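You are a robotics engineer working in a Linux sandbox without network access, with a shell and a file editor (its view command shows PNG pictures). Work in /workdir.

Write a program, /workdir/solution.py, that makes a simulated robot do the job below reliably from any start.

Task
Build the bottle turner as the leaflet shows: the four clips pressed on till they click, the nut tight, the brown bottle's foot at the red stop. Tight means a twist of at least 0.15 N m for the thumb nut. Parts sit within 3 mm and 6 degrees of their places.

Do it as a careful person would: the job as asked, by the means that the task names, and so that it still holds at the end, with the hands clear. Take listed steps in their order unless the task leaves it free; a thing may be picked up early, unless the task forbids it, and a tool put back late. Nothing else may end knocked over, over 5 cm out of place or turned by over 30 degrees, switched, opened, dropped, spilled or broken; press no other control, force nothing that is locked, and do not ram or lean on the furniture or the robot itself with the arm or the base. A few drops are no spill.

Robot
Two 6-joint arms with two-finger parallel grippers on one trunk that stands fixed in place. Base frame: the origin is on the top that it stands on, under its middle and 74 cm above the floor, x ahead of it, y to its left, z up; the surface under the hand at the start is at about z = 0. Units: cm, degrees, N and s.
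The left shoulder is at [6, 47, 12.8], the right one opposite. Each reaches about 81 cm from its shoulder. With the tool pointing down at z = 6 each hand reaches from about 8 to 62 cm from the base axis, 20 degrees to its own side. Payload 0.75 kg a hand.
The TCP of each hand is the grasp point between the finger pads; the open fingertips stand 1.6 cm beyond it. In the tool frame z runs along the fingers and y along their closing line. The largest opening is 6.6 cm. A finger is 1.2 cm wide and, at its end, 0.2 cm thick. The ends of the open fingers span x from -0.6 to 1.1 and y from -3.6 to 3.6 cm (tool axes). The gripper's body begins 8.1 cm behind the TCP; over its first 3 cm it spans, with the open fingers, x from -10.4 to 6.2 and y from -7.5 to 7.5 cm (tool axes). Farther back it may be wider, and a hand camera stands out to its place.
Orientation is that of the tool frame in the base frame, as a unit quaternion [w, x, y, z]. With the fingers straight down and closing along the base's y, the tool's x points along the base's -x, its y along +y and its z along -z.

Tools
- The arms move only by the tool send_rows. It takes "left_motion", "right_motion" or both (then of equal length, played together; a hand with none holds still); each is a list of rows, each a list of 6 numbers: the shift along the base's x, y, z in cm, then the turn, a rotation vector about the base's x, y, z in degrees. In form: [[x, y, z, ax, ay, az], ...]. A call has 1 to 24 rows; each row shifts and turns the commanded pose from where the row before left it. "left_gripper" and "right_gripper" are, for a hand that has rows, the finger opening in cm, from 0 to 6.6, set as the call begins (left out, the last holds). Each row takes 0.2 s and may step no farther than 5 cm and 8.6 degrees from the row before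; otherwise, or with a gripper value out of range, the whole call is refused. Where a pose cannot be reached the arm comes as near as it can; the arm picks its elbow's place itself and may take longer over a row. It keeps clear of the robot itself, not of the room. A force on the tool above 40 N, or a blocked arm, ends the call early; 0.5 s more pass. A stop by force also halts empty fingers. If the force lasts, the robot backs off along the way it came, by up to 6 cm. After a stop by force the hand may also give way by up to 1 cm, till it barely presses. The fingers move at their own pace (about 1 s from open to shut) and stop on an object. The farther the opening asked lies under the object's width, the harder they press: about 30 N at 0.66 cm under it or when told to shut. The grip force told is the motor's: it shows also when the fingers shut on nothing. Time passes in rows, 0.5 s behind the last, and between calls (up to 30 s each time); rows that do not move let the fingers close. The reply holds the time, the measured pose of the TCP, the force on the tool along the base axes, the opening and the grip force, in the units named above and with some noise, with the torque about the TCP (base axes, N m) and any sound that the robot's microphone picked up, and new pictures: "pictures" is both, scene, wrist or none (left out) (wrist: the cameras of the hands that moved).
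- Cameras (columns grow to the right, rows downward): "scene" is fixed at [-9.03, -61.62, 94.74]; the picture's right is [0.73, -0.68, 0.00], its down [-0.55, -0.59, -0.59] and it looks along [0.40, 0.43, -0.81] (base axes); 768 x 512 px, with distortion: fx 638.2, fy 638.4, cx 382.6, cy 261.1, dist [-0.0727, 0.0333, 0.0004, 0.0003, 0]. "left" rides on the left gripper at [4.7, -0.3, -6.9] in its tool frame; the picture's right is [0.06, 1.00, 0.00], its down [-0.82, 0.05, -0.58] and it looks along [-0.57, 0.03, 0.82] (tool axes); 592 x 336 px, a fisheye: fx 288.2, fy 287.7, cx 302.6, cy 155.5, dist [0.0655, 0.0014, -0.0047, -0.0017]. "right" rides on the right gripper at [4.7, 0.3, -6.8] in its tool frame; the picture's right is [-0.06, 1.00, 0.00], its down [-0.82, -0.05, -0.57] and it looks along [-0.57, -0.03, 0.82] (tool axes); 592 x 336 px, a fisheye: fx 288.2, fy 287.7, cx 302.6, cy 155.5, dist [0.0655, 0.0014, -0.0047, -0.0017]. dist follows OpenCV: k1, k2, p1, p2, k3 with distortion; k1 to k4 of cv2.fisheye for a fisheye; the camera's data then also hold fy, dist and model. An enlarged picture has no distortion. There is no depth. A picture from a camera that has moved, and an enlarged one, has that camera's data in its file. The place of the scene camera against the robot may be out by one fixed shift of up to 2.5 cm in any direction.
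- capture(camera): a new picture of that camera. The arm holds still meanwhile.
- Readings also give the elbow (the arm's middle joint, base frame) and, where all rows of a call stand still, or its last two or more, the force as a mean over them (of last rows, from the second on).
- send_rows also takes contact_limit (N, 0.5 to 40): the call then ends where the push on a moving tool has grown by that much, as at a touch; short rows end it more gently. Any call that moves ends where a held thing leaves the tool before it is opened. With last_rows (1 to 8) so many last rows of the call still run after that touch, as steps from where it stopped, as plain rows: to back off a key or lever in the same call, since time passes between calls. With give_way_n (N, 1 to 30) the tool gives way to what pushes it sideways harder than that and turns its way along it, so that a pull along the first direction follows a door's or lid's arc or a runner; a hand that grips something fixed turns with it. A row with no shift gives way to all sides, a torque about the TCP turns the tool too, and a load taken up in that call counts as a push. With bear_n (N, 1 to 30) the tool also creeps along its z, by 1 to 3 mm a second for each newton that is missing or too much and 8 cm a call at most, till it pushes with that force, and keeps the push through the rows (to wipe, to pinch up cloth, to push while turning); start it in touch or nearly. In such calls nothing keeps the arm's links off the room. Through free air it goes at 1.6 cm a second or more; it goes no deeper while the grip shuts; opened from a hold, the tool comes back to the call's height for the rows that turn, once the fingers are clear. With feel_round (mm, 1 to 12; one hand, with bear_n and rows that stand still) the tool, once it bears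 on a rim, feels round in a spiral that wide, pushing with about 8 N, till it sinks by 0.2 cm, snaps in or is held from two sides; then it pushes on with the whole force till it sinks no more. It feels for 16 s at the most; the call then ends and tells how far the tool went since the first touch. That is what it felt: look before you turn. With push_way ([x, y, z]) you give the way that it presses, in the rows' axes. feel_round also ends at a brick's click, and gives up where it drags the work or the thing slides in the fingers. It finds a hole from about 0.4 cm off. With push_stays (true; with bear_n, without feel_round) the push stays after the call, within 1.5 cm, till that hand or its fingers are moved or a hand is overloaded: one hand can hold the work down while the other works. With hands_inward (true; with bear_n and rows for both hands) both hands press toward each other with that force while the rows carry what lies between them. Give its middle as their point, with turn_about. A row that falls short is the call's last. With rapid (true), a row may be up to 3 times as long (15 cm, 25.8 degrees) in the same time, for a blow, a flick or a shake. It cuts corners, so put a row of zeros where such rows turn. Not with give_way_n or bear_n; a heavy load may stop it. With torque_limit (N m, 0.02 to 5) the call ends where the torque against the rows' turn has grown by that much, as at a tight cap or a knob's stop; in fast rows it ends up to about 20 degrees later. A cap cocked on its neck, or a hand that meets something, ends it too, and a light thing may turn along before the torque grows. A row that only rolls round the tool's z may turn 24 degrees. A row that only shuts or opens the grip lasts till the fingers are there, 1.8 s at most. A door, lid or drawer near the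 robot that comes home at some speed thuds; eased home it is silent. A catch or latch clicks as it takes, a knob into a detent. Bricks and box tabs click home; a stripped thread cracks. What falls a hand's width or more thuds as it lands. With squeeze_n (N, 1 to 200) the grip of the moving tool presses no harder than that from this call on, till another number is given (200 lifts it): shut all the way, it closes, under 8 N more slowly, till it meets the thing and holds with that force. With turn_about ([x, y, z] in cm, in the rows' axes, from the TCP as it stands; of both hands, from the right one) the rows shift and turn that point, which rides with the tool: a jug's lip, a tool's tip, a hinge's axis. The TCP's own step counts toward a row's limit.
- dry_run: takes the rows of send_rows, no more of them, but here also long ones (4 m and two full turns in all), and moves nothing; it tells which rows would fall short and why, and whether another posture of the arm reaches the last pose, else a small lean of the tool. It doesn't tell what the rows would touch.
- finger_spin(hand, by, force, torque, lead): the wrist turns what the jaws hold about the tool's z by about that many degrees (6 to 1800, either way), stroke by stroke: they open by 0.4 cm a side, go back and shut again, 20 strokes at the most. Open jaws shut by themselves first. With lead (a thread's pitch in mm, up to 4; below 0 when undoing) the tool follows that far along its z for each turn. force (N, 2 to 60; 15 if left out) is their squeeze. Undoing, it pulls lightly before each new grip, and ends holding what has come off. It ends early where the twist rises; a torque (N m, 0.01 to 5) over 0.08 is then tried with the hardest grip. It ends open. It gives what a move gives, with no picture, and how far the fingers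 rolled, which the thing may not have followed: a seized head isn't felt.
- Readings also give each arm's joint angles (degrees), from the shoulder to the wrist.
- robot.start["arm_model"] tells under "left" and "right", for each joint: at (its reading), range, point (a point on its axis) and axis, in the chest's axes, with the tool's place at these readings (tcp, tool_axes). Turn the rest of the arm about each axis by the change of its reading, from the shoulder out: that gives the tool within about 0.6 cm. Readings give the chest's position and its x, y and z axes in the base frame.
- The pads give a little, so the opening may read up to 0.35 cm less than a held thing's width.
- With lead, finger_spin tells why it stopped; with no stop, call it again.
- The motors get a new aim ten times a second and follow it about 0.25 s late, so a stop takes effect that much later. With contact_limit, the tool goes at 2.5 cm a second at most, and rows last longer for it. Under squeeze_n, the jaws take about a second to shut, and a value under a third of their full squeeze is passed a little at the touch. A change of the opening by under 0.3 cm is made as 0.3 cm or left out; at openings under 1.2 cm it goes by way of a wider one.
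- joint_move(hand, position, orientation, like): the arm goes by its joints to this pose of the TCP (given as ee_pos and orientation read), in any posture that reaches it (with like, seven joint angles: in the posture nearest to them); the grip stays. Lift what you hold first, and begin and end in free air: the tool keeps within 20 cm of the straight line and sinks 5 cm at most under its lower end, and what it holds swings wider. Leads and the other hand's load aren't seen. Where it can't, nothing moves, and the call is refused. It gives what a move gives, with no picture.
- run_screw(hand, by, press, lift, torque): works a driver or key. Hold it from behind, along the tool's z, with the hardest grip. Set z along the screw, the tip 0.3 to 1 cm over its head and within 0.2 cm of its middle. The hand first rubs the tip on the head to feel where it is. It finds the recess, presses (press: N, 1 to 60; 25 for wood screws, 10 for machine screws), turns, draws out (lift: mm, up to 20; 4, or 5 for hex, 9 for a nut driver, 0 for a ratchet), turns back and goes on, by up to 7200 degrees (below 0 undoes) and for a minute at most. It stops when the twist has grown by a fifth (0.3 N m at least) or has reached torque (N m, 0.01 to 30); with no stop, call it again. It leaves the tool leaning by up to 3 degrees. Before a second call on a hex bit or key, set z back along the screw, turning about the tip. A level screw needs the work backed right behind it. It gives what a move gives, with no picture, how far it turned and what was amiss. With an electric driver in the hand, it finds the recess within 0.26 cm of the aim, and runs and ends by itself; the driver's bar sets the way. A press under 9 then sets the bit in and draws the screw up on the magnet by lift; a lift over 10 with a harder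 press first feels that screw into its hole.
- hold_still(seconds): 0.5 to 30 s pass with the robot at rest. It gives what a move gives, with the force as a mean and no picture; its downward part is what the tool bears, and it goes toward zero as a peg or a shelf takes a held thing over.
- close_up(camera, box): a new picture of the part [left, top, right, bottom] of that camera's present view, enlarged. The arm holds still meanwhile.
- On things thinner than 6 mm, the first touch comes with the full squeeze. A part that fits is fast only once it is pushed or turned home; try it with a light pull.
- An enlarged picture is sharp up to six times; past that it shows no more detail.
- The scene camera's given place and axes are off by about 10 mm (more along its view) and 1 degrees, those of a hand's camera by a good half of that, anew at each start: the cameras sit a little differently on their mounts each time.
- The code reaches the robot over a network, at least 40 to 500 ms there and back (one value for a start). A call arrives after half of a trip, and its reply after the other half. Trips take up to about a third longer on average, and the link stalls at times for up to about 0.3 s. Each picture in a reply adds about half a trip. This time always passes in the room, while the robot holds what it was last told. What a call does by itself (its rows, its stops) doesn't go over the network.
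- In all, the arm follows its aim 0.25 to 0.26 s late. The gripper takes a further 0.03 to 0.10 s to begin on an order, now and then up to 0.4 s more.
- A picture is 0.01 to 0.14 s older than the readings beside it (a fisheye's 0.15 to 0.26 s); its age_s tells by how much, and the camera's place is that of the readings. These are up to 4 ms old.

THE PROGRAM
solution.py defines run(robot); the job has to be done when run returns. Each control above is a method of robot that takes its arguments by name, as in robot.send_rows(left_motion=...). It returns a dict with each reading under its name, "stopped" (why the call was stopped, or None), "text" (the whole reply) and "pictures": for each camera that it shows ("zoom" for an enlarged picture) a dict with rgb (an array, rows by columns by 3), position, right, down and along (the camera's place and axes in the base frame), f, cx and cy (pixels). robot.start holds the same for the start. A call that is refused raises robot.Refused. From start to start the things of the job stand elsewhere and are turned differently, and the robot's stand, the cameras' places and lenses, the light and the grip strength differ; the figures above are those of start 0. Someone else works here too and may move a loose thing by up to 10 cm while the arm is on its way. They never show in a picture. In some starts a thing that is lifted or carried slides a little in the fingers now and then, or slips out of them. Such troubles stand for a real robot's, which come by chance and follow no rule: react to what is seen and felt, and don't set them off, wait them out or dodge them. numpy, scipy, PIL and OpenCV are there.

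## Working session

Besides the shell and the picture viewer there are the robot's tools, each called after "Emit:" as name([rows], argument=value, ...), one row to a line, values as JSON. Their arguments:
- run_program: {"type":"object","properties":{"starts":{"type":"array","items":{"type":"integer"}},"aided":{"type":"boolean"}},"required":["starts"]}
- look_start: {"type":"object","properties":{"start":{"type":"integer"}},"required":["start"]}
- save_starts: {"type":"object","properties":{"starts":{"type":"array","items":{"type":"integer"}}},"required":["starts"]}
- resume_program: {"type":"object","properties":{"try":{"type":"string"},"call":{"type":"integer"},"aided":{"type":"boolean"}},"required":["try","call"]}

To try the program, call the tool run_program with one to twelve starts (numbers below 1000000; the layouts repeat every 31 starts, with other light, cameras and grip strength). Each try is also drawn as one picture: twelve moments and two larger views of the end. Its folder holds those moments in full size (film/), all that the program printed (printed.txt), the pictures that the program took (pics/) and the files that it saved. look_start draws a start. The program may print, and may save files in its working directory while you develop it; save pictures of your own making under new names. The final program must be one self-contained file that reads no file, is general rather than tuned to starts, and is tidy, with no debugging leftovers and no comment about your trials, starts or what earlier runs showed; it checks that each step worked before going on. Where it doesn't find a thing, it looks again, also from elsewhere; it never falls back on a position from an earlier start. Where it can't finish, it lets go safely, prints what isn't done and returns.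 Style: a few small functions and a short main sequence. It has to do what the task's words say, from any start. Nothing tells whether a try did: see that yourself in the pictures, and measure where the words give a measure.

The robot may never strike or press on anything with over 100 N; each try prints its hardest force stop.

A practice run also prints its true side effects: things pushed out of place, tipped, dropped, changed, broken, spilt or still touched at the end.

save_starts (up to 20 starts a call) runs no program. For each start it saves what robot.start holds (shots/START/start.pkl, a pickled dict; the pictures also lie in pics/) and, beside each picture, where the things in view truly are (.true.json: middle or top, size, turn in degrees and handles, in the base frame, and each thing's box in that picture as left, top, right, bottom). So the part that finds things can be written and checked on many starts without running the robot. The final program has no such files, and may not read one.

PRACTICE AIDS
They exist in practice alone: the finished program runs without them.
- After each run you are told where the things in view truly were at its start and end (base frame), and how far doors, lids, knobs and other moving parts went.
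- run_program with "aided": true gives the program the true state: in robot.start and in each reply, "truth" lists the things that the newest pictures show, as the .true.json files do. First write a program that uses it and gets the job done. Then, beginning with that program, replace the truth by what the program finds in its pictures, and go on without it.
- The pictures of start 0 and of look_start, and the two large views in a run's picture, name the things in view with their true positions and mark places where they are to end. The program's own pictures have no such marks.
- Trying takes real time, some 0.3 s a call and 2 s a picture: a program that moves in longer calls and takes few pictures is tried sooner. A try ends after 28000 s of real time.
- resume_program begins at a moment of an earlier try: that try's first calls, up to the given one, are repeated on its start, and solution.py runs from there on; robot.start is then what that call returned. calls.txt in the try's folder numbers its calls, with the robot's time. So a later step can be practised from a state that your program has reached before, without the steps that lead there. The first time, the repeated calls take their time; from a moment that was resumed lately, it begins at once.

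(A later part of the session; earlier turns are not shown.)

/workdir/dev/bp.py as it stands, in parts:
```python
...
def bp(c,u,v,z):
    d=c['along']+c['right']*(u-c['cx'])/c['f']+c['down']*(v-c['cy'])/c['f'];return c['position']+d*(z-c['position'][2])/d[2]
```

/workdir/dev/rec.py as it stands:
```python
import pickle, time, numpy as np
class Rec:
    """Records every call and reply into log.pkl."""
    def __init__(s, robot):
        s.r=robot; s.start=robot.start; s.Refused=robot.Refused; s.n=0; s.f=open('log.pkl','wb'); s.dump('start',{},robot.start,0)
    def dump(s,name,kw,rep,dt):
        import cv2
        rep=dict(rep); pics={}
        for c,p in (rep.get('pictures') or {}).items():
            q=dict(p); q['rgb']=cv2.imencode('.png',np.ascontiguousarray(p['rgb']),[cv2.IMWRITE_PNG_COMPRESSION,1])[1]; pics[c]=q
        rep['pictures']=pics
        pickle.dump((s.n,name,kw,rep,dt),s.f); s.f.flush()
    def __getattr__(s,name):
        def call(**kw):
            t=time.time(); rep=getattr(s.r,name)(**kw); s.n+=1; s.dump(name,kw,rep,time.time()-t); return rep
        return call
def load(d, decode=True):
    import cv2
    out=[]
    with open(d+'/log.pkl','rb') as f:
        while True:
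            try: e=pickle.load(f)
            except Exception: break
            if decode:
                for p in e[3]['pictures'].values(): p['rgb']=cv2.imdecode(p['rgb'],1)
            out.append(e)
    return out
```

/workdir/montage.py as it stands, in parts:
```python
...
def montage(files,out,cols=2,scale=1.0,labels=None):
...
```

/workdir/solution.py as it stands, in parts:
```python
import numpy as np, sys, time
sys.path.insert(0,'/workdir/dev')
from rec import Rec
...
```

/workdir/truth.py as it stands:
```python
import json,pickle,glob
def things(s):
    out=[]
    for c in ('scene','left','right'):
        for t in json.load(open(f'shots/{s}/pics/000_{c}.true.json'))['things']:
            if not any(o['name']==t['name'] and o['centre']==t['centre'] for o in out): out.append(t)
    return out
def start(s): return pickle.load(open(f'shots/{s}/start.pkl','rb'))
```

```bash
cd /workdir; cat > dev/vis.py <<'E'
"""Development copy of the picture and shape tools."""
import numpy as np, cv2, json
from scipy.spatial.transform import Rotation

def unit(v):
    v=np.asarray(v,float); return v/np.maximum(np.linalg.norm(v,axis=-1,keepdims=True),1e-12)
def frame(t=(0,0,0),turn=(0,0,0)):
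    T=np.eye(4); T[:3,:3]=Rotation.from_rotvec(np.radians(turn)).as_matrix(); T[:3,3]=t; return T
def twist(T): return np.r_[T[:3,3],Rotation.from_matrix(T[:3,:3]).as_rotvec(degrees=True)]
def inv(T):
    I=np.eye(4); I[:3,:3]=T[:3,:3].T; I[:3,3]=-I[:3,:3]@T[:3,3]; return I
def apply(T,X): return np.asarray(X,float)@T[:3,:3].T+T[:3,3]
def ortho(M):
    u,_,v=np.linalg.svd(M); return u@v

class Picture:
    def __init__(s,p):
        s.rgb=np.asarray(p['rgb']); s.T=np.eye(4); s.T[:3,:3]=ortho(np.c_[p['right'],p['down'],p['along']]); s.T[:3,3]=p['position']
        s.f=np.array([p['f'],p.get('fy',p['f'])]); s.c=np.array([p['cx'],p['cy']]); s.model=p.get('model'); s.k=p.get('dist')
        s.img=cv2.GaussianBlur(s.rgb.astype(np.float32),(0,0),0.7)
    def project(s,X):
        P=apply(inv(s.T),X); z=P[...,2:]
        if s.model=='fisheye':
            r=np.maximum(np.linalg.norm(P[...,:2],axis=-1,keepdims=True),1e-9); a=np.arctan2(r,z); k=s.k
            q=P[...,:2]/r*a*(1+k[0]*a**2+k[1]*a**4+k[2]*a**6+k[3]*a**8)
        else:
            q=P[...,:2]/np.maximum(z,1e-3)
            if s.model=='radial':
                k=s.k;x,y=q[...,0],q[...,1];r2=x*x+y*y;g=1+k[0]*r2+k[1]*r2**2+k[4]*r2**3
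                q=np.stack([x*g+2*k[2]*x*y+k[3]*(r2+2*x*x),y*g+k[2]*(r2+2*y*y)+2*k[3]*x*y],-1)
        return q*s.f+s.c
def loadpic(path):
    c=json.load(open(path.replace('.png','.json'))); c['rgb']=cv2.imread(path)[:,:,::-1].copy(); return Picture(c)

def rect(x,y,w,h,z,r=0):
    if not r: return np.array([[x+a*w/2,y+b*h/2,z] for a,b in ((1,1),(-1,1),(-1,-1),(1,-1))],float)
    return np.array([[x+a*(w/2-r)+r*np.cos(t),y+b*(h/2-r)+r*np.sin(t),z] for k,(a,b) in enumerate(((1,1),(-1,1),(-1,-1),(1,-1))) for t in (k+np.linspace(0,1,6))*np.pi/2])
def circle(x,y,d,z,n=40):
    t=np.arange(n)*2*np.pi/n; return np.c_[x+d/2*np.cos(t),y+d/2*np.sin(t),np.full(n,z)]

class Shape:
    def __init__(s): s.E=[]; s.solids=[]; s.tags=[]
    def loft(s,rings,colour=None,T=np.eye(4)):
        r=apply(T,rings); nx=np.roll(r,-1,1); m,n=r.shape[:2]
        side=unit(np.cross(nx[1:]-r[:-1],r[1:]-nx[:-1])); ax=unit(np.cross(r[0],nx[0]).sum(0))
        N=np.concatenate([np.tile(-ax,(1,n,1)),side,np.tile(ax,(1,n,1))])
        e=np.concatenate([np.stack([r,nx,N[:-1],N[1:]],2).reshape(-1,4,3),np.stack([r[:-1],r[1:],np.roll(side,1,1),side],2).reshape(-1,4,3)])
        s.E.append(e); s.tags+=[(colour,0)]*len(e)
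        for k in range(m-1):
            A=np.r_[side[k],[-ax,ax]]; s.solids.append((A,(A@np.r_[r[k],r[k+1]].T).max(1)))
        return s
    def rim(s,ring,colour=None):
        nx=np.roll(ring,-1,0); up=np.tile([0,0,1.],(len(ring),1))
        s.E.append(np.stack([ring,nx,up,unit(np.cross(up,nx-ring))],1)); s.tags+=[(colour,1)]*len(ring); return s
    def done(s,step,like=None):
        E=np.concatenate(s.E)
        if like is None:
            n=np.maximum(np.round(np.linalg.norm(E[:,1]-E[:,0],axis=1)/step),1).astype(int)
            s.i=np.repeat(np.arange(len(E)),n); s.t=np.concatenate([(np.arange(k)+.5)/k for k in n])
        else: s.i,s.t=like.i,like.t
        e=E[s.i]; s.X=e[:,0]+s.t[:,None]*(e[:,1]-e[:,0]); s.D=unit(e[:,1]-e[:,0]); s.N1=e[:,2]; s.N2=e[:,3]
        s.isrim=np.array([t[1] for t in s.tags],bool)[s.i]; s.sharp=(s.N1*s.N2).sum(1)<0.85
        if like is None:
            s.ok=np.ones(len(s.X),bool)
            for A,b in s.solids:
                for N in (s.N1,s.N2): s.ok&=~(((s.X+0.01*N)@A.T-b).max(1)<1e-4)|s.isrim
        return s
def hidden(solids,eye,X,grow):
    out=np.zeros(len(X),bool)
    for A,b in solids:
        room=b+grow-A@eye; rate=(X-eye)@A.T
        with np.errstate(divide='ignore',invalid='ignore'): t=room/rate
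        out|=np.where(rate<0,t,0).max(1)<np.where(rate>0,t,1).min(1).clip(max=1)
    return out
def outline(shape,T,pic,covers=()):
    eye=apply(inv(T),pic.T[:3,3]); v=eye-shape.X
    a=(shape.N1*v).sum(1)>0; b=(shape.N2*v).sum(1)>0
    i=np.flatnonzero(shape.ok&np.where(shape.isrim,a,(a^b)|(a&b&shape.sharp)))
    W=apply(T,shape.X[i]); u=pic.project(W); h,w=pic.rgb.shape[:2]
    k=(u>4).all(1)&(u[:,0]<w-5)&(u[:,1]<h-5); i=i[k]
    i=i[~hidden(shape.solids,eye,shape.X[i],-0.01)]
    for sh,Tc in covers: i=i[~hidden(sh.solids,apply(inv(Tc),pic.T[:3,3]),apply(inv(Tc)@T,shape.X[i]),0.1)]
    W=apply(T,shape.X[i]); u=pic.project(W); d=unit(pic.project(apply(T,shape.X[i]+0.01*shape.D[i]))-u); n=np.c_[d[:,1],-d[:,0]]
    return i,u,n
def scan(pic,u,n,L):
    s=np.arange(-L-2,L+3); t=np.c_[-n[:,1],n[:,0]]
    C=0
    for o in (-1.5,0,1.5):
        p=(u[:,None]+s[None,:,None]*n[:,None]+o*t[:,None]).astype(np.float32)
        C=C+cv2.remap(pic.img,p[...,0],p[...,1],cv2.INTER_LINEAR,borderMode=cv2.BORDER_REPLICATE)/3
    G=np.linalg.norm(C[:,2:]-C[:,:-2],axis=2)/2; s=s[1:-1]
    S=np.sqrt(G[:,1:-1])*np.exp(-.5*(s[1:-1]/(0.8*L))**2)*((G[:,1:-1]>=G[:,2:])&(G[:,1:-1]>=G[:,:-2]))
    j=S.argmax(1)+1; r=np.arange(len(u)); a,b,c=G[r,j-1],G[r,j],G[r,j+1]
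    off=s[j]+0.5*(a-c)/np.minimum(a-2*b+c,-1e-6)
    return off,(b>1.5)&(S.max(1)>0)
def draw(pic,items,scale=1):
    im=cv2.resize(np.ascontiguousarray(pic.rgb[:,:,::-1]),None,fx=scale,fy=scale,interpolation=cv2.INTER_CUBIC)
    for u,col in items:
        for p in u: cv2.circle(im,(int(round(((p[0]+.5)*scale-.5)*16)),int(round(((p[1]+.5)*scale-.5)*16))),10,col,-1,cv2.LINE_AA,4)
    return im

from scipy.optimize import least_squares
def measure(make,par,obs,free,step=0.2,Ls=(12,6,3,3),sig=None,verbose=True,sel=None):
    """obs: list of (pose key, picture); poses: dict in par['poses']."""
    poses=par['poses']; keys=list(poses)
    for L in Ls:
        sh=make(par).done(step); cor=[]
        for key,pic in obs:
            i,u,n=outline(sh,poses[key],pic)
            off,ok=scan(pic,u,n,L)
            if sel: ok&=sel(sh,i,pic,u+off[:,None]*n,n)
            cor.append((i[ok],(u+off[:,None]*n)[ok],n[ok]))
        def unpack(x):
            p=dict(par); p.update(zip(free,x[:len(free)])); d=x[len(free):].reshape(-1,6)
            return p,{k:poses[k]@frame(d[j,:3],d[j,3:]) for j,k in enumerate(keys)},d
        def res(x):
            p,Ts,d=unpack(x); s2=make(p).done(step,sh)
            r=[((pic.project(apply(Ts[key],s2.X[i]))-u)*n).sum(1) for (key,pic),(i,u,n) in zip(obs,cor)]
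            return np.concatenate(r+[(d/np.array(sig or [3,3,3,5,5,5])).ravel()*.3,(x[:len(free)]-[par[f] for f in free])*1.0])
        o=least_squares(res,np.r_[[par[f] for f in free],np.zeros(6*len(keys))],loss='cauchy',f_scale=max(L/8,.35),x_scale='jac',max_nfev=25)
        p,Ts,_=unpack(o.x); par.update(p); poses.update(Ts); par['poses']=poses
    if verbose:
        print('median res',np.median(abs(o.fun)).round(2),'n',len(o.fun),{f:round(float(par[f]),3) for f in free})
    return par
def show(make,par,obs,out,step=0.2,cols=3,scale=1):
    import sys; sys.path.insert(0,'/workdir')
    from montage import montage
    sh=make(par).done(step)
    montage([draw(pic,[(outline(sh,par['poses'][k],pic)[1],(255,0,255))]) for k,pic in obs],out,cols,scale)
E
cat > dev/m_base.py <<'E'
from vis import *
import pickle
def make(p):
    s=Shape(); H=p['H']
    s.loft([rect(0,0,32,p['W'],p['H0'],p['r']),rect(0,0,32,p['W'],H,p['r'])])
    s.loft([rect(0,0,32,p['W'],0,p['r']),rect(0,0,32,p['W'],p['H0'],p['r'])])
    s.loft([rect(p['bx'],p['by'],p['bw'],p['bh'],H,p['br']),rect(p['bx'],p['by'],p['bw'],p['bh'],p['BH'],p['br'])])
    s.rim(rect(p['sx'],p['sy'],p['sw'],p['sh'],p['BH']))
    for x in (p['x0'],p['x1']):
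        for y in (p['y0'],p['y1']): s.rim(rect(x,y,p['hw'],p['hh'],H))
    s.rim(circle(p['px'],p['py'],p['pd'],H)); s.rim(rect(p['qx'],p['qy'],p['qw'],p['qh'],H))
    return s
par=dict(H=2.4,H0=1.2,W=16,r=.8,bx=7.8,by=5.3,bw=4.2,bh=3.6,br=.3,BH=4.6,sx=7.8,sy=5.3,sw=2.28,sh=1.85,x0=-13.4,x1=3.4,y0=.6,y1=-4.55,hw=1.45,hh=2.25,px=-11,py=-1.95,pd=1.45,qx=10,qy=-2,qw=9.1,qh=5.7)
if __name__=='__main__':
    o30=[(30,loadpic(f'../runs/005_start30/pics/00{k}_zoom.png')) for k in (2,3,4)]
    o16=[(16,loadpic(f'../runs/005_start16/pics/00{k}_zoom.png')) for k in (2,3,4)]
    par['poses']={30:frame([39.1,2.5,0],[0,0,-93])@frame([1.42,-2.7,1.4]),16:frame([34.2,1.3,0],[0,0,-88])}
    # align start 16 by two picked points
    from bp import *
    c=cam('../runs/005_start16/pics/002_zoom.png'); X=bp(c,(857-653)/.85,295/.85,2.4); par['poses'][16][:3,3]+=X-apply(par['poses'][16],[-11,-1.95,2.4])
    measure(make,par,o30+o16,[],Ls=(25,15,8))
    measure(make,par,o30+o16,[k for k in par if k!='poses'],Ls=(8,5,3,3))
    show(make,par,o30+o16,'../tmp/m.png',scale=.85)
    print({k:twist(T).round(2) for k,T in par['poses'].items()})
    pickle.dump(par,open('../tmp/base_par.pkl','wb'))
E
cd dev; time python3 m_base.py
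```

```text
median res 0.39 n 2814 {}
median res 0.1 n 2664 {'H': 2.287, 'H0': 1.212, 'W': 15.991, 'r': 0.784, 'bx': 7.816, 'by': 5.519, 'bw': 4.173, 'bh': 3.792, 'br': 0.292, 'BH': 4.411, 'sx': 7.813, 'sy': 5.523, 'sw': 2.269, 'sh': 1.869, 'x0': -13.406, 'x1': 3.402, 'y0': 0.602, 'y1': -4.601, 'hw': 1.469, 'hh': 2.258, 'px': -11.004, 'py': -2.003, 'pd': 1.487, 'qx': 10.002, 'qy': -2.005, 'qw': 9.125, 'qh': 5.727}
{30: array([ 36.77,   1.15,  -1.55,  -0.62,   0.67, -93.43]), 16: array([ 30.42,   1.6 ,  -1.31,  -0.46,   1.98, -86.3 ])}
real	0m11.171s
user	0m17.119s
sys	0m0.300s
```

View /workdir/tmp/m.png

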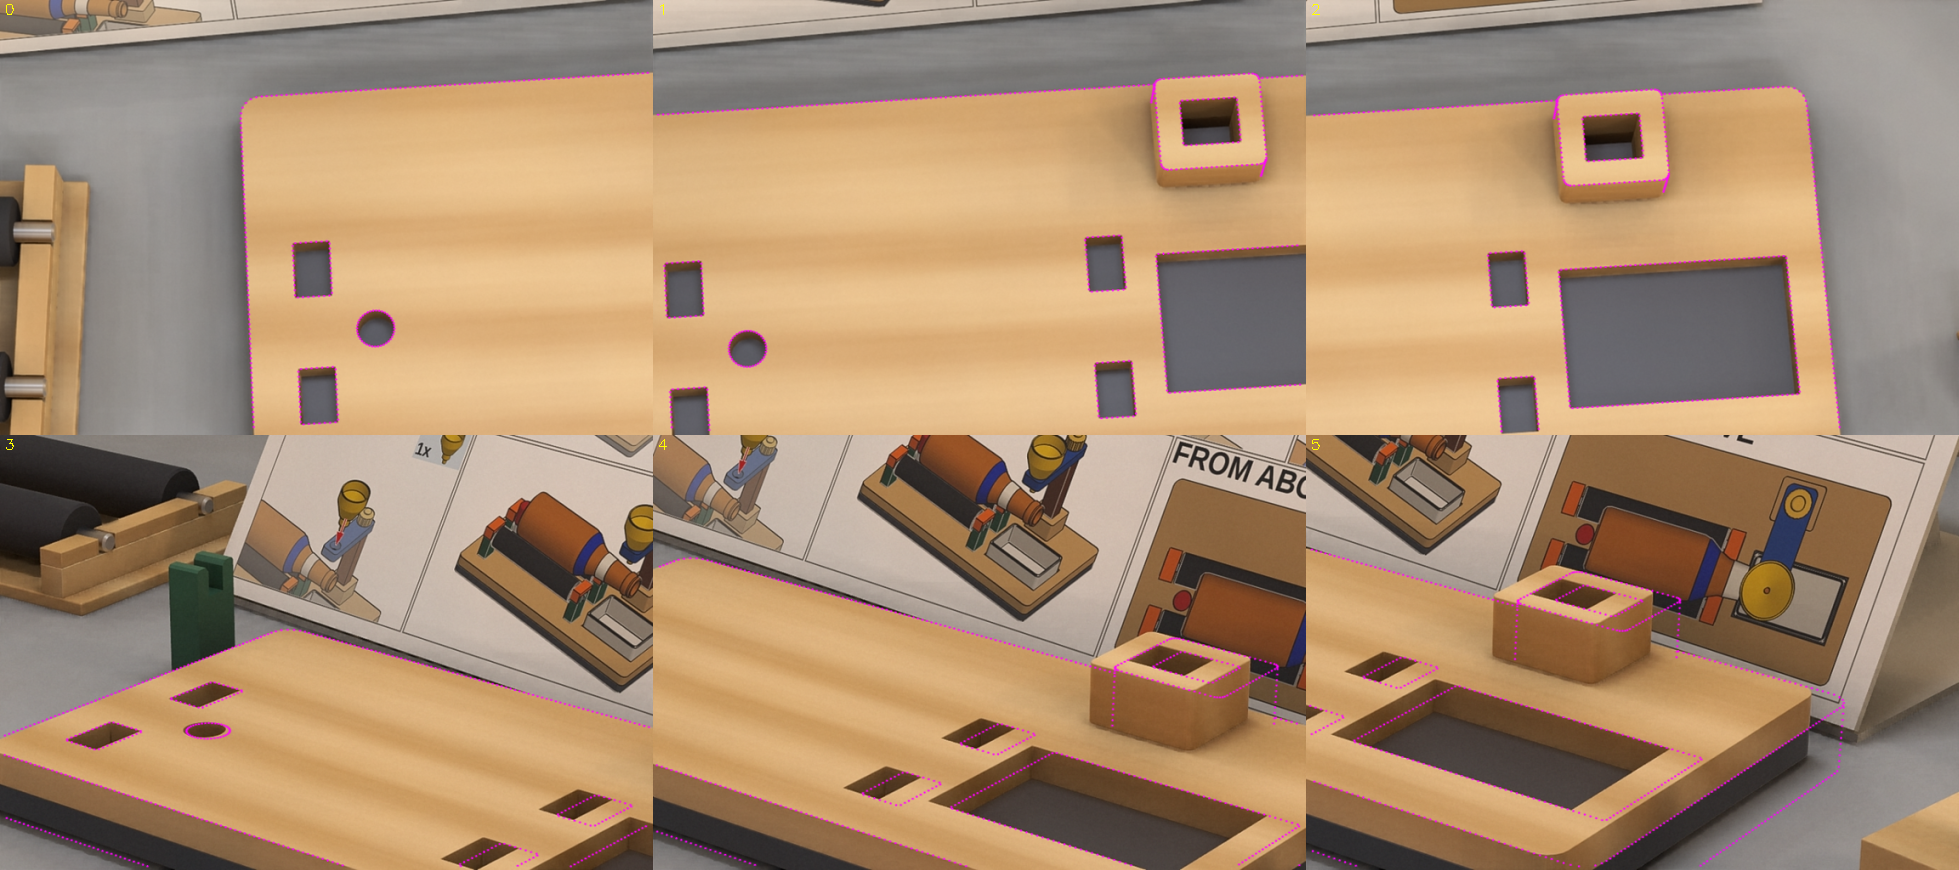

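```bash
cd /workdir/dev; cat >> vis.py <<'E'
def pnp(T,pairs,sig=(3,3,3,3,3,3)):
    """pairs: (picture, model point, pixel)"""
    def res(x):
        Tn=T@frame(x[:3],x[3:]); return np.r_[np.concatenate([p.project(apply(Tn,X))-u for p,X,u in pairs]),x/np.array(sig)]
    x=least_squares(res,np.zeros(6)).x; return T@frame(x[:3],x[3:])
E
python3 - <<'E'
from m_base import *
import pickle
par=pickle.load(open('../tmp/base_par.pkl','rb')); par.update(H=2.4,BH=4.6)
o30=[(30,loadpic(f'../runs/005_start30/pics/00{k}_zoom.png')) for k in (2,3,4)]
o16=[(16,loadpic(f'../runs/005_start16/pics/00{k}_zoom.png')) for k in (2,3,4)]
m=lambda u,v,c:np.array([u-653*c,v-435])/.85
par['poses'][16]=pnp(frame([34.2,1.3,0],[0,0,-88]),[(o16[0][1],[-11,-2,2.4],m(204,730,0)),(o16[2][1],[14.56,-4.86,2.4],m(1571,809,2)),(o16[2][1],[14.56,.86,2.4],m(1668,748,2)),(o16[2][1],[5.44,.86,2.4],m(1435,680,2)),(o16[2][1],[7.8,5.5,4.6],m(1573,594,2))],(2,2,2,1,1,1))
measure(make,par,o30+o16,[],Ls=(10,6))
measure(make,par,o30+o16,[k for k in par if k!='poses'],Ls=(8,5,3,3))
print({k:twist(T).round(2) for k,T in par['poses'].items()})
pickle.dump(par,open('../tmp/base_par.pkl','wb'))
E
```

```text
median res 0.12 n 2962 {}
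median res 0.07 n 2989 {'H': 2.4, 'H0': 1.21, 'W': 16.006, 'r': 0.8, 'bx': 7.808, 'by': 5.501, 'bw': 4.179, 'bh': 3.791, 'br': 0.283, 'BH': 4.593, 'sx': 7.805, 'sy': 5.505, 'sw': 2.269, 'sh': 1.866, 'x0': -13.404, 'x1': 3.401, 'y0': 0.61, 'y1': -4.593, 'hw': 1.467, 'hh': 2.258, 'px': -11.003, 'py': -1.996, 'pd': 1.484, 'qx': 10.001, 'qy': -1.998, 'qw': 9.124, 'qh': 5.727}
{30: array([ 36.75,   1.15,  -1.66,  -0.62,   0.7 , -93.42]), 16: array([ 32.38,   3.95,  -2.51,  -0.22,   1.  , -87.23])}
```

```bash
cd /workdir/dev; cat > shapes.py <<'E'
from vis import *
def base_shape(step=0.2):
    s=Shape()
    s.loft([rect(0,0,32,16,0,.8),rect(0,0,32,16,1.2,.8),rect(0,0,32,16,2.4,.8)])
    s.loft([rect(7.8,5.5,4.2,3.8,2.4,.3),rect(7.8,5.5,4.2,3.8,4.6,.3)])
    s.rim(rect(7.8,5.5,2.26,1.86,4.6))
    for x in (-13.4,3.4):
        for y in (.6,-4.6): s.rim(rect(x,y,1.46,2.26,2.4))
    s.rim(circle(-11,-2,1.48,2.4)); s.rim(rect(10,-2,9.12,5.72,2.4))
    return s.done(step)
def fit(shape,T,pics,Ls=(12,6,3,3),covers=()):
    for L in Ls:
        Js=[];rs=[]
        for pic in pics:
            i,u,n=outline(shape,T,pic,covers); off,ok=scan(pic,u,n,L); i,u,n,off=i[ok],u[ok],n[ok],off[ok]
            J=np.stack([((pic.project(apply(T@frame(d[:3],d[3:]),shape.X[i]))-u)*n).sum(1)/1e-3 for d in np.eye(6)*1e-3],1)
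            Js.append(J);rs.append(off)
        J=np.concatenate(Js);r=np.concatenate(rs);x=np.zeros(6)
        for c in (L/2,L/4,L/8,L/8):
            w=1/(1+((r-J@x)/max(c,.3))**2); x=np.linalg.solve(J.T@(J*w[:,None])+np.eye(6)*.1,J.T@(w*r))
        T=T@frame(x[:3],x[3:])
    return T,np.median(abs(r-J@x)),len(r)
E
python3 - <<'E'
from shapes import *
from rec import load
log=load('../runs/006_start0'); B=base_shape(); TB=frame([36.8,-5.3,0],[0,0,-107])
zs=[(e,Picture(e[3]['pictures']['zoom']),log[k-1]) for k,e in enumerate(log) if e[1]=='close_up']
p=zs[0][1]
T=pnp(TB,[(p,[-11,-2,2.4],(364,322)),(p,[-13.4,-4.6,2.4],(428,294)),(p,[-13.4,.6,2.4],(379,368)),(p,[3.4,-4.6,2.4],(85,163)),(p,[3.4,.6,2.4],(83,277))],(2,2,2,5,5,5))
for e,p,prev in zs:
    T,m,n=fit(B,T,[p],(12,6,3,3,2))
    true=TB@inv(T)@p.T
    d=true@inv(p.T)
    print(round(m,2),n,'cam dpos',(true[:3,3]-p.T[:3,3]).round(3),'drot',twist(d)[3:].round(2),prev[3]['left_joint angles'], p.T[:3,3], list(e[3].keys()))
cv2.imwrite('../tmp/m.png',draw(p,[(outline(B,T,p)[1],(255,0,255))],1.5))
E
```

```text
0.15 596 cam dpos [ 0.078  0.348 -0.423] drot [ 2.06 -0.53  0.68] [58.7, 40.5, 0.0, 48.5, 0.0, 91.4, 58.7] [29.29  0.63 19.2 ] ['stopped', 'text', '1.16 times; it has an f, cx and cy of its own', 'truth', 'pictures']
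0.12 581 cam dpos [ 0.101  0.314 -0.424] drot [ 2.13 -0.47  0.71] [58.0, 42.1, 0.0, 45.6, 0.0, 92.7, 58.0] [30.1   0.58 19.24] ['stopped', 'text', '1.16 times; it has an f, cx and cy of its own', 'truth', 'pictures']
0.13 578 cam dpos [ 0.099  0.333 -0.4  ] drot [ 2.1  -0.46  0.7 ] [58.0, 42.1, 0.0, 45.8, 0.0, 92.5, 58.0] [30.1   0.57 19.07] ['stopped', 'text', '1.16 times; it has an f, cx and cy of its own', 'truth', 'pictures']
0.19 496 cam dpos [ 0.055  0.339 -0.407] drot [ 2.09 -0.59  0.59] [58.8, 42.1, 0.0, 48.8, 0.0, 91.1, 58.8] [29.29  0.51 17.54] ['stopped', 'text', '1.16 times; it has an f, cx and cy of its own', 'truth', 'pictures']
0.14 458 cam dpos [ 0.055  0.328 -0.404] drot [ 2.15 -0.59  0.61] [58.8, 41.5, 0.0, 50.5, 0.0, 90.4, 58.8] [29.13  0.75 17.31] ['stopped', 'text', '1.16 times; it has an f, cx and cy of its own', 'truth', 'pictures']
0.11 415 cam dpos [ 0.079  0.303 -0.412] drot [ 2.13 -0.6   0.55] [58.4, 39.5, 0.0, 54.0, 0.0, 88.9, 58.4] [29.07  1.59 17.36] ['stopped', 'text', '1.16 times; it has an f, cx and cy of its own', 'truth', 'pictures']
0.11 450 cam dpos [ 0.062  0.334 -0.424] drot [ 2.16 -0.58  0.59] [58.4, 39.3, 0.0, 53.3, 0.0, 89.2, 58.4] [29.17  1.47 17.93] ['stopped', 'text', '1.16 times; it has an f, cx and cy of its own', 'truth', 'pictures']
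0.14 574 cam dpos [ 0.083  0.362 -0.431] drot [ 2.07 -0.56  0.67] [58.8, 39.7, 0.0, 50.0, 0.0, 90.6, 58.8] [29.11  0.82 19.2 ] ['stopped', 'text', '1.16 times; it has an f, cx and cy of its own', 'truth', 'pictures']
0.15 592 cam dpos [ 0.083  0.345 -0.417] drot [ 2.07 -0.55  0.69] [58.8, 40.0, 0.0, 48.6, 0.0, 91.7, 58.8] [29.11  0.73 19.62] ['stopped', 'text', '1.16 times; it has an f, cx and cy of its own', 'truth', 'pictures']
0.15 625 cam dpos [ 0.103  0.369 -0.444] drot [ 2.08 -0.51  0.74] [58.9, 40.3, 0.0, 46.8, 0.0, 93.4, 58.8] [29.09  0.65 20.44] ['stopped', 'text', '1.16 times; it has an f, cx and cy of its own', 'truth', 'pictures']
0.15 627 cam dpos [ 0.092  0.318 -0.306] drot [ 2.   -0.58  0.73] [58.9, 40.4, 0.0, 46.5, 0.0, 93.2, 58.9] [29.13  0.61 20.24] ['stopped', 'text', '1.16 times; it has an f, cx and cy of its own', 'truth', 'pictures']
0.14 584 cam dpos [ 0.068  0.324 -0.416] drot [ 2.08 -0.57  0.67] [58.9, 40.4, 0.0, 48.8, 0.0, 91.5, 58.9] [29.09  0.65 19.15] ['stopped', 'text', '1.16 times; it has an f, cx and cy of its own', 'truth', 'pictures']
```

View /workdir/tmp/m.png

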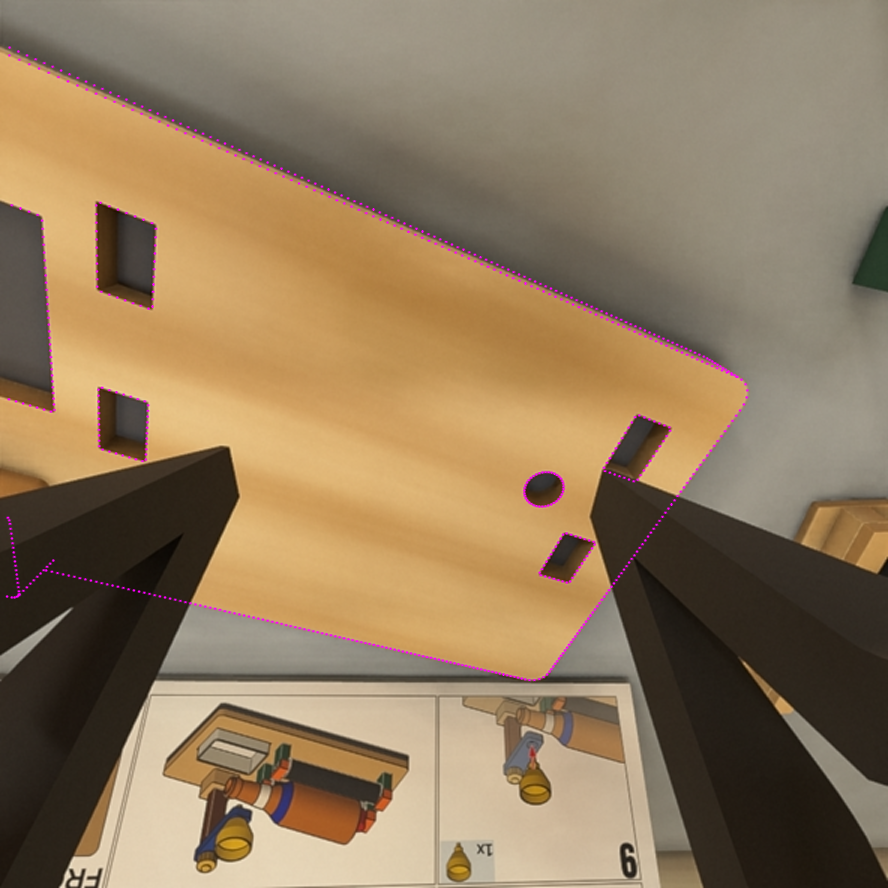

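```bash
cd /workdir/dev; cat > kin.py <<'E'
from vis import *
J6=[0,1,3,4,5,6]
class Kin:
    def __init__(s,start,side):
        m=start['arm_model'][side]; s.side=side
        s.chest=np.array([0,0,12.8]); s.q0=np.array(m['at'])[J6]
        s.pt=np.array(m['point'])[J6]+s.chest; s.ax=unit(np.array(m['axis'])[J6])
        s.T0=np.eye(4); s.T0[:3,:3]=ortho(np.array(m['tool_axes']).T); s.T0[:3,3]=np.array(m['tcp'])+s.chest
    def fk(s,q):
        T=np.eye(4); P=[];A=[]
        for p,a,d in zip(s.pt,s.ax,q-s.q0):
            P.append(apply(T,p));A.append(T[:3,:3]@a)
            S=frame(turn=a*d); S[:3,3]=p-S[:3,:3]@p; T=T@S
        T=T@s.T0; P=np.array(P);A=np.array(A)
        return T,np.r_[np.radians(np.cross(A,T[:3,3]-P)).T,A.T],P
    def ik(s,T,q):
        for _ in range(30):
            F,J,_=s.fk(q); e=gap(F,T)
            if abs(e).max()<1e-5: break
            d=np.linalg.solve(J.T@J+1e-6*np.eye(6),J.T@e); q=q+d*min(1,20/abs(d).max())
        return q
    def read(s,r):
        w,x,y,z=r[s.side+'_orientation']; T=np.eye(4); T[:3,:3]=Rotation.from_quat([x,y,z,w]).as_matrix(); T[:3,3]=r[s.side+'_ee_pos']
        q=np.array(r[s.side+'_joint angles'])[J6]; F,J,P=s.fk(q)
        Je=np.zeros((3,6))
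        for k in range(2): Je[:,k]=np.radians(np.cross(J[3:,k],P[2]-P[k]))
        W=np.array([100,100,100,15,15,15.])
        A=np.r_[J*W[:,None],np.eye(6)*30,Je*50]; b=np.r_[gap(F,T)*W,np.zeros(6),(np.array(r[s.side+'_elbow'])-P[2])*50]
        d=np.linalg.lstsq(A,b,rcond=None)[0]
        return q+d,(b-A@d)
    def torque(s,r,q):
        J=s.fk(q)[1]; return np.degrees(J[:3].T)@r[s.side+'_ft_force']/100+J[3:].T@r[s.side+'_moment']
def gap(A,B): return np.r_[B[:3,3]-A[:3,3],Rotation.from_matrix(B[:3,:3]@A[:3,:3].T).as_rotvec(degrees=True)]
def shifted(T,row):
    N=T.copy(); N[:3,3]+=row[:3]; N[:3,:3]=frame(turn=row[3:])[:3,:3]@T[:3,:3]; return N
E
python3 - <<'E'
from kin import *
from rec import load
np.set_printoptions(precision=2,suppress=True,linewidth=200)
log=load('../runs/006_start0',False); K=Kin(log[0][3],'left')
q,res=K.read(log[0][3]); cmd=K.fk(q)[0]; E=[];Tq=[]
for n,name,kw,r,dt in log[1:]:
    if name=='close_up': continue
    for row in kw.get('left_motion',[]): cmd=shifted(cmd,np.array(row,float))
    qp=q;q,res=K.read(r); e=K.ik(cmd,q)-q; t=K.torque(r,q); E.append(e);Tq.append(t)
    print(n,'dq',q-qp,'e',e,'tau',t,'res %.1f'%abs(res).max(),r['chest position'])
E=np.array(E);Tq=np.array(Tq)
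for j in range(6):
    p=np.polyfit(E[:,j],Tq[:,j],1);print(j,p,np.std(Tq[:,j]-np.polyval(p,E[:,j])))
E
```

```text
1 dq [  6.22  19.88 -15.09   0.02  -5.     6.31] e [ 0.31  1.42 -1.98  0.07  0.78  0.23] tau [-0.1   2.61  5.27 -0.1   3.88 -0.01] res 2.0 [-0.0, 0.01, 12.8]
2 dq [ 0.06  0.06 -0.1  -0.    0.    0.09] e [ 0.25  1.36 -1.88  0.07  0.77  0.13] tau [-0.47  1.3   3.38 -0.21  2.79 -0.03] res 2.7 [-0.0, 0.01, 12.8]
3 dq [ 0.01  0.01 -0.01 -0.   -0.02 -0.02] e [ 0.24  1.35 -1.86  0.07  0.79  0.15] tau [ 0.08  0.83  2.91 -0.03  2.56  0.  ] res 2.8 [-0.0, 0.01, 12.8]
4 dq [ 0.02  0.03 -0.04  0.    0.    0.  ] e [ 0.22  1.32 -1.82  0.07  0.79  0.15] tau [ 0.28  0.77  2.87  0.04  2.58 -0.02] res 2.4 [-0.0, 0.01, 12.8]
5 dq [ 0.02  0.08 -0.09  0.01 -0.01  0.  ] e [ 0.2   1.25 -1.74  0.06  0.8   0.15] tau [-0.15  0.82  2.4  -0.1   2.04 -0.04] res 2.0 [-0.0, 0.01, 12.8]
6 dq [ 0.01  0.13 -0.16 -0.01  0.01  0.  ] e [ 0.01  1.44 -2.18  0.07  1.05 -0.04] tau [-0.25  2.71  5.36 -0.14  3.87  0.01] res 1.8 [-0.0, 0.01, 12.8]
7 dq [-0.08  0.3  -0.64  0.03  0.28 -0.1 ] e [-0.09  1.48 -2.15  0.04  1.05 -0.12] tau [-0.04  2.37  5.09 -0.03  3.79  0.01] res 1.3 [-0.0, 0.01, 12.8]
9 dq [-0.09  0.41 -0.66  0.    0.25 -0.1 ] e [-0.18  1.41 -2.12  0.04  1.08 -0.2 ] tau [-0.29  2.07  4.8  -0.1   3.7   0.02] res 2.2 [-0.0, 0.01, 12.8]
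10 dq [-0.3   0.24 -0.51 -0.02  0.26 -0.3 ] e [-0.05  1.52 -2.25  0.05  1.11 -0.08] tau [0.44 2.57 5.19 0.19 3.82 0.04] res 2.1 [-0.0, 0.01, 12.8]
11 dq [-0.06  0.39 -0.82 -0.03  0.39 -0.01] e [-0.18  1.48 -2.07  0.08  1.01 -0.24] tau [0.3  2.16 5.01 0.1  3.93 0.03] res 1.4 [-0.0, 0.01, 12.8]
12 dq [-0.26  0.51 -0.91  0.04  0.43 -0.29] e [-0.09  1.34 -1.83  0.04  0.89 -0.13] tau [0.99 1.17 2.7  0.35 2.21 0.02] res 1.4 [-0.0, 0.01, 12.8]
14 dq [-0.02  0.01 -0.   -0.   -0.01  0.02] e [ 0.11  0.96 -1.16  0.04  0.6   0.03] tau [-0.14 -0.53  0.82 -0.08  1.16 -0.03] res 1.0 [-0.0, 0.01, 12.8]
15 dq [ 0.03  0.01  0.25  0.   -0.16  0.01] e [ 0.25  0.59 -0.75  0.04  0.47  0.2 ] tau [ 0.09 -1.94 -2.41  0.   -1.3  -0.02] res 1.5 [-0.0, 0.01, 12.8]
17 dq [ 0.19  0.08  0.54 -0.04 -0.24  0.2 ] e [ 0.24  0.17 -0.65  0.08  0.42  0.18] tau [-0.1  -2.16 -3.37 -0.05 -2.2  -0.04] res 2.2 [-0.0, 0.01, 12.8]
18 dq [ 0.17 -0.01  0.79  0.02 -0.39  0.19] e [ 0.25 -0.17 -0.83  0.07  0.53  0.16] tau [-0.14 -2.09 -3.74 -0.08 -2.59 -0.02] res 2.1 [-0.0, 0.01, 12.8]
19 dq [ 0.16  0.01  0.72  0.03 -0.31  0.19] e [ 0.27 -0.52 -0.93  0.03  0.56  0.15] tau [-0.29 -1.48 -3.71 -0.11 -2.9   0.03] res 1.8 [-0.0, 0.01, 12.8]
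20 dq [ 0.25 -0.06  0.95 -0.04 -0.51  0.21] e [ 0.2  -0.78 -1.28  0.07  0.81  0.12] tau [-0.67 -2.02 -4.72 -0.28 -3.6  -0.  ] res 1.9 [-0.0, 0.01, 12.8]
22 dq [ 0.01 -0.03  0.66  0.01 -0.21  0.  ] e [ 0.09 -1.29 -0.98  0.07  0.59  0.01] tau [ 0.42 -1.67 -5.12  0.11 -4.18 -0.03] res 1.3 [-0.0, 0.01, 12.8]
23 dq [ 0.   -0.6   1.   -0.   -0.47  0.  ] e [-0.02 -1.21 -1.04  0.07  0.64 -0.1 ] tau [ 0.09 -1.67 -5.24 -0.02 -4.23  0.01] res 2.0 [-0.0, 0.01, 12.8]
25 dq [-0.07 -0.37  0.85  0.02 -0.38 -0.12] e [-0.06 -1.35 -0.96  0.04  0.61 -0.09] tau [ 0.29 -1.25 -4.88  0.13 -4.06  0.02] res 1.6 [-0.0, 0.01, 12.8]
26 dq [-0.1  -0.47  0.65 -0.01 -0.23 -0.1 ] e [-0.07 -1.38 -0.71  0.06  0.45 -0.1 ] tau [ 0.36 -1.5  -5.23  0.13 -4.22  0.01] res 1.7 [-0.0, 0.01, 12.8]
27 dq [-0.1  -0.54  0.92  0.01 -0.36 -0.1 ] e [-0.09 -1.33 -0.76  0.04  0.42 -0.12] tau [ 0.59 -1.18 -5.02  0.17 -4.16 -0.03] res 1.8 [-0.0, 0.01, 12.8]
28 dq [-0.11 -0.6   1.1  -0.03 -0.54 -0.1 ] e [-0.09 -1.21 -1.    0.07  0.58 -0.13] tau [ 0.72 -1.14 -4.89  0.24 -4.02  0.01] res 0.8 [-0.0, 0.01, 12.8]
30 dq [-0.04 -0.18  0.26  0.01 -0.12  0.02] e [ 0.06 -0.55 -2.11  0.06  1.08 -0.03] tau [-0.    1.63 -0.06  0.   -1.02  0.02] res 2.0 [-0.0, 0.01, 12.8]
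31 dq [-0.02 -0.04 -0.95 -0.    0.42 -0.  ] e [ 0.19 -0.02 -2.04  0.07  1.04  0.09] tau [ 0.2   2.55  3.01  0.03  1.4  -0.03] res 2.8 [-0.0, 0.01, 12.8]
33 dq [ 0.01 -0.02 -0.81  0.    0.41  0.  ] e [ 0.29  0.5  -2.13  0.07  1.03  0.2 ] tau [-0.17  2.72  4.08 -0.1   2.36 -0.03] res 2.4 [-0.0, 0.01, 12.8]
34 dq [ 0.13 -0.04 -0.86  0.02  0.38  0.11] e [ 0.27  1.05 -2.19  0.05  1.06  0.2 ] tau [ 0.21  2.63  4.42  0.06  2.79 -0.01] res 2.4 [-0.0, 0.01, 12.8]
35 dq [ 0.1   0.02 -0.72  0.01  0.23  0.1 ] e [ 0.27  1.55 -2.42  0.03  1.25  0.21] tau [ 0.57  2.39  5.03  0.18  3.6  -0.02] res 3.8 [-0.0, 0.01, 12.8]
36 dq [ 0.16  0.43 -0.9  -0.02  0.42  0.19] e [ 0.22  1.66 -2.49  0.05  1.26  0.13] tau [-0.47  2.36  5.11 -0.2   3.73 -0.02] res 1.2 [-0.0, 0.01, 12.8]
38 dq [ 0.05  0.25 -0.92 -0.01  0.68  0.01] e [ 0.17  1.43 -1.97  0.06  0.98  0.12] tau [-0.32  2.27  5.   -0.13  3.72 -0.01] res 1.3 [-0.0, 0.01, 12.8]
39 dq [ 0.    0.07 -0.47  0.    0.42  0.  ] e [ 0.17  1.38 -1.92  0.06  0.96  0.12] tau [-0.3   2.33  4.93 -0.13  3.63 -0.01] res 1.6 [-0.0, 0.01, 12.8]
41 dq [-0.02  0.13 -0.58  0.01  0.42 -0.03] e [ 0.19  1.27 -1.77  0.04  0.94  0.14] tau [ 0.24  2.8   5.08  0.09  3.55 -0.03] res 2.5 [-0.0, 0.01, 12.8]
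42 dq [ 0.01  0.03 -0.26  0.01  0.35  0.  ] e [ 0.18  1.27 -1.94  0.04  0.99  0.14] tau [-0.01  2.27  4.68 -0.01  3.44 -0.03] res 3.1 [-0.0, 0.01, 12.8]
43 dq [ 0.    0.13 -0.73 -0.01  0.53  0.  ] e [ 0.17  1.17 -1.66  0.05  0.87  0.14] tau [ 0.05  2.4   5.23  0.01  4.   -0.01] res 2.9 [-0.0, 0.01, 12.8]
44 dq [ 0.04  0.02 -0.33 -0.01  0.34  0.01] e [ 0.13  1.19 -1.78  0.06  0.94  0.13] tau [-0.28  2.74  5.31 -0.1   3.9  -0.01] res 2.5 [-0.0, 0.01, 12.8]
46 dq [ 0.01  0.07 -0.31  0.    0.02  0.08] e [ 0.12  1.09 -1.01  0.06  0.51  0.05] tau [-0.91 -2.22 -1.92 -0.35 -0.58 -0.02] res 2.3 [-0.0, 0.01, 12.8]
47 dq [ 0.01  0.02  0.06 -0.   -0.21  0.  ] e [ 0.11  1.03 -0.63  0.06  0.31  0.05] tau [-0.52 -2.4  -2.18 -0.19 -0.77 -0.01] res 1.7 [-0.0, 0.01, 12.8]
49 dq [ 0.01 -0.01  0.83  0.   -0.64  0.  ] e [ 0.1   1.01 -1.03  0.06  0.55  0.05] tau [ 0.18 -2.16 -2.34  0.06 -1.07 -0.04] res 1.6 [-0.0, 0.01, 12.8]
50 dq [-0.01  0.03  0.59  0.   -0.44 -0.  ] e [ 0.11  0.96 -1.19  0.06  0.59  0.05] tau [-0.3  -2.35 -2.77 -0.14 -1.37  0.01] res 1.9 [-0.0, 0.01, 12.8]
51 dq [ 0.02 -0.02  0.81 -0.01 -0.57  0.  ] e [ 0.08  0.96 -1.59  0.07  0.76  0.04] tau [ 0.36 -2.23 -2.88  0.09 -1.57 -0.04] res 1.9 [-0.0, 0.01, 12.8]
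52 dq [ 0.   -0.    0.06  0.01 -0.06  0.  ] e [ 0.08  0.95 -1.23  0.06  0.42  0.04] tau [-0.56 -0.32  0.61 -0.21  0.96 -0.02] res 1.9 [-0.0, 0.01, 12.8]
0 [-1.05  0.12] 0.3638766917094571
1 [ 1.13 -0.27] 1.6343370879443928
2 [-6.38 -9.04] 1.8999272778293457
3 [-2.3   0.11] 0.14120754741885402
4 [ 8.76 -6.19] 2.0452276038123767
5 [-0.1 -0. ] 0.01799689637632361
```

```bash
cd /workdir; python3 - <<'E'
import sys;sys.path.insert(0,'dev')
from truth import *
from vis import *
L=np.array([6,47]);R=np.array([6,-47])
print('s  base            | L:holesA holesB peg roller | R:holesB peg socket pan bottle| picks: blk roller clip(L) peg post hop arm pan bot(R)')
for s in list(range(31))+[31,32]:
    T=things(s); b=[t for t in T if t['name']=='turner base'][0]; B=frame(b['centre'],[0,0,b['yaw']])
    d=lambda S,*pts:max(np.linalg.norm(apply(B,[x,y,0])[:2]-S) for x,y in pts)
    g=lambda S,n:[np.linalg.norm(np.array(t['centre'][:2])-S) for t in T if t['name']==n]
    print('%2d %5.1f %5.1f %4.0f | %2.0f %2.0f %2.0f %2.0f | %2.0f %2.0f %2.0f %2.0f %2.0f |'%(s,*b['centre'][:2],b['yaw'],d(L,(-13.4,.6),(-13.4,-4.6)),d(L,(3.4,.6),(3.4,-4.6)),d(L,(-11,-2)),d(L,(-5,.6),(-5,-4.6)),d(R,(3.4,.6),(3.4,-4.6)),d(R,(-11,-2)),d(R,(7.8,5.5)),d(R,(10,-2)),d(R,(-2,-2))),
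      ' '.join('%2.0f-%2.0f'%(min(g(L,n)),max(g(L,n))) for n in ('bearing block','roller','bearing clip')),'|',' '.join('%2.0f'%g(R,n)[0] for n in ('stop peg','hopper post','sand hopper','hopper arm','catch pan','small brown bottle')), '| pegL %2.0f'%g(L,'stop peg')[0],'armyaw',[t['yaw'] for t in T if t['name']=='hopper arm'])
E
```

```text
s  base            | L:holesA holesB peg roller | R:holesB peg socket pan bottle| picks: blk roller clip(L) peg post hop arm pan bot(R)
 0  36.8  -5.3 -107 | 53 63 52 58 | 49 62 47 42 53 | 22-40 40-45 15-34 | 33 31 30 22 24 46 | pegL 81 armyaw [-164.0]
 1  30.8   3.0  -81 | 39 54 40 46 | 53 64 53 47 56 | 25-35 41-47 15-23 | 37 34 31 22 27 43 | pegL 77 armyaw [168.0]
 2  31.3   4.1 -107 | 42 53 41 47 | 54 68 51 47 59 | 17-35 46-52 13-31 | 36 33 29 24 31 39 | pegL 80 armyaw [-152.0]
 3  31.5   2.6 -102 | 43 54 42 48 | 53 66 50 46 57 | 24-33 36-42 16-27 | 36 32 28 18 31 40 | pegL 77 armyaw [-167.0]
 4  33.3   2.6  -80 | 40 56 41 48 | 54 64 55 48 57 | 26-35 42-47 12-21 | 41 35 30 18 33 41 | pegL 73 armyaw [177.0]
 5  37.9  -6.2  -96 | 52 65 52 58 | 49 61 49 42 52 | 22-39 46-52 13-41 | 31 30 30 17 23 42 | pegL 83 armyaw [160.0]
 6  36.5  -2.6  -84 | 47 62 48 54 | 52 62 52 45 54 | 27-38 41-48 17-29 | 31 29 27 18 29 41 | pegL 83 armyaw [150.0]
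 7  34.5  -5.3  -80 | 47 63 49 55 | 49 58 50 42 51 | 25-42 44-50 14-33 | 34 30 28 20 27 40 | pegL 84 armyaw [-174.0]
 8  32.2   4.6  -73 | 37 53 39 45 | 56 65 57 50 58 | 13-33 36-42 19-25 | 37 32 28 26 38 47 | pegL 76 armyaw [168.0]
 9  30.8   7.3  -78 | 35 50 36 42 | 57 68 57 51 60 | 24-34 41-46 13-24 | 42 37 33 24 26 47 | pegL 73 armyaw [-154.0]
10  31.4   7.9  -97 | 38 50 37 43 | 57 71 55 50 62 | 26-33 35-42 15-22 | 36 33 30 27 36 41 | pegL 75 armyaw [-165.0]
11  32.4  -8.8  -86 | 50 65 51 57 | 44 54 45 38 47 | 15-50 48-54 20-26 | 32 31 31 25 24 49 | pegL 90 armyaw [171.0]
12  32.5   5.6  -84 | 38 52 39 45 | 56 68 56 50 60 | 18-44 39-45 22-34 | 39 34 30 27 28 50 | pegL 76 armyaw [179.0]
13  32.4   6.8 -109 | 42 51 40 46 | 57 71 53 50 62 | 14-36 40-46 19-27 | 39 35 31 23 32 52 | pegL 76 armyaw [168.0]
14  34.2   4.1 -115 | 46 54 45 49 | 55 69 51 48 60 | 13-30 35-41 19-36 | 36 33 31 27 35 50 | pegL 80 armyaw [150.0]
15  36.4  -6.7  -82 | 50 65 51 57 | 49 58 50 42 51 | 23-43 37-42 14-28 | 35 31 28 19 19 40 | pegL 81 armyaw [156.0]
16  34.2   1.3  -88 | 43 57 43 50 | 53 65 53 47 57 | 20-43 39-45 24-33 | 36 31 27 21 31 44 | pegL 77 armyaw [165.0]
17  33.5   7.7  -90 | 38 51 38 44 | 58 70 57 51 62 | 26-29 37-43 15-27 | 38 33 29 19 38 44 | pegL 76 armyaw [-175.0]
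18  29.5   6.2  -70 | 34 51 36 42 | 56 65 57 50 58 | 23-32 38-43 18-27 | 39 34 30 23 30 41 | pegL 76 armyaw [-171.0]
19  30.7   3.3  -84 | 39 54 39 46 | 54 65 53 47 57 | 18-36 41-48 17-23 | 40 36 33 22 34 43 | pegL 75 armyaw [170.0]
20  36.3   3.9  -94 | 44 56 43 49 | 57 68 55 49 60 | 23-33 33-39 20-28 | 36 32 28 21 38 41 | pegL 78 armyaw [-164.0]
21  35.8  -3.6  -79 | 47 62 48 54 | 51 60 52 45 53 | 26-42 37-42 18-38 | 32 31 30 20 26 46 | pegL 88 armyaw [-179.0]
22  34.6  11.5  -88 | 36 49 36 42 | 62 74 61 55 66 | 13-25 34-41 16-24 | 41 36 31 28 42 47 | pegL 71 armyaw [171.0]
23  29.0   4.9  -99 | 39 51 38 45 | 54 67 51 47 58 | 16-36 39-45 15-20 | 36 32 29 22 29 42 | pegL 78 armyaw [171.0]
24  35.2  -3.2  -78 | 46 61 47 54 | 51 60 52 45 53 | 24-43 38-44 18-38 | 31 30 29 19 24 52 | pegL 87 armyaw [171.0]
25  36.2   6.9  -65 | 37 54 39 45 | 60 67 62 55 61 | 15-29 35-41 12-29 | 39 36 32 23 33 50 | pegL 72 armyaw [-176.0]
26  36.8   4.5 -104 | 46 55 44 50 | 57 70 55 50 61 | 24-29 42-48 14-25 | 38 34 30 23 37 47 | pegL 73 armyaw [-146.0]
27  34.5   1.5  -97 | 45 57 44 50 | 53 66 52 46 57 | 21-36 39-45 18-33 | 35 32 30 22 39 42 | pegL 77 armyaw [-151.0]
28  37.4   1.4  -88 | 45 59 45 52 | 55 66 55 49 58 | 23-35 42-48 15-25 | 37 34 32 27 29 51 | pegL 74 armyaw [-173.0]
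29  32.8   3.9 -104 | 43 54 42 48 | 54 68 52 47 59 | 15-42 35-42 22-31 | 34 31 29 23 27 42 | pegL 79 armyaw [-157.0]
30  39.1   2.5  -93 | 46 58 46 52 | 57 68 56 50 60 | 21-34 34-40 13-27 | 37 34 32 29 28 50 | pegL 75 armyaw [177.0]
31  36.8  -5.3 -107 | 53 63 52 58 | 49 62 47 42 53 | 22-40 40-45 15-34 | 33 31 30 22 24 46 | pegL 81 armyaw [-164.0]
32  30.8   3.0  -81 | 39 54 40 46 | 53 64 53 47 56 | 25-35 41-47 15-23 | 37 34 31 22 27 43 | pegL 77 armyaw [168.0]
```

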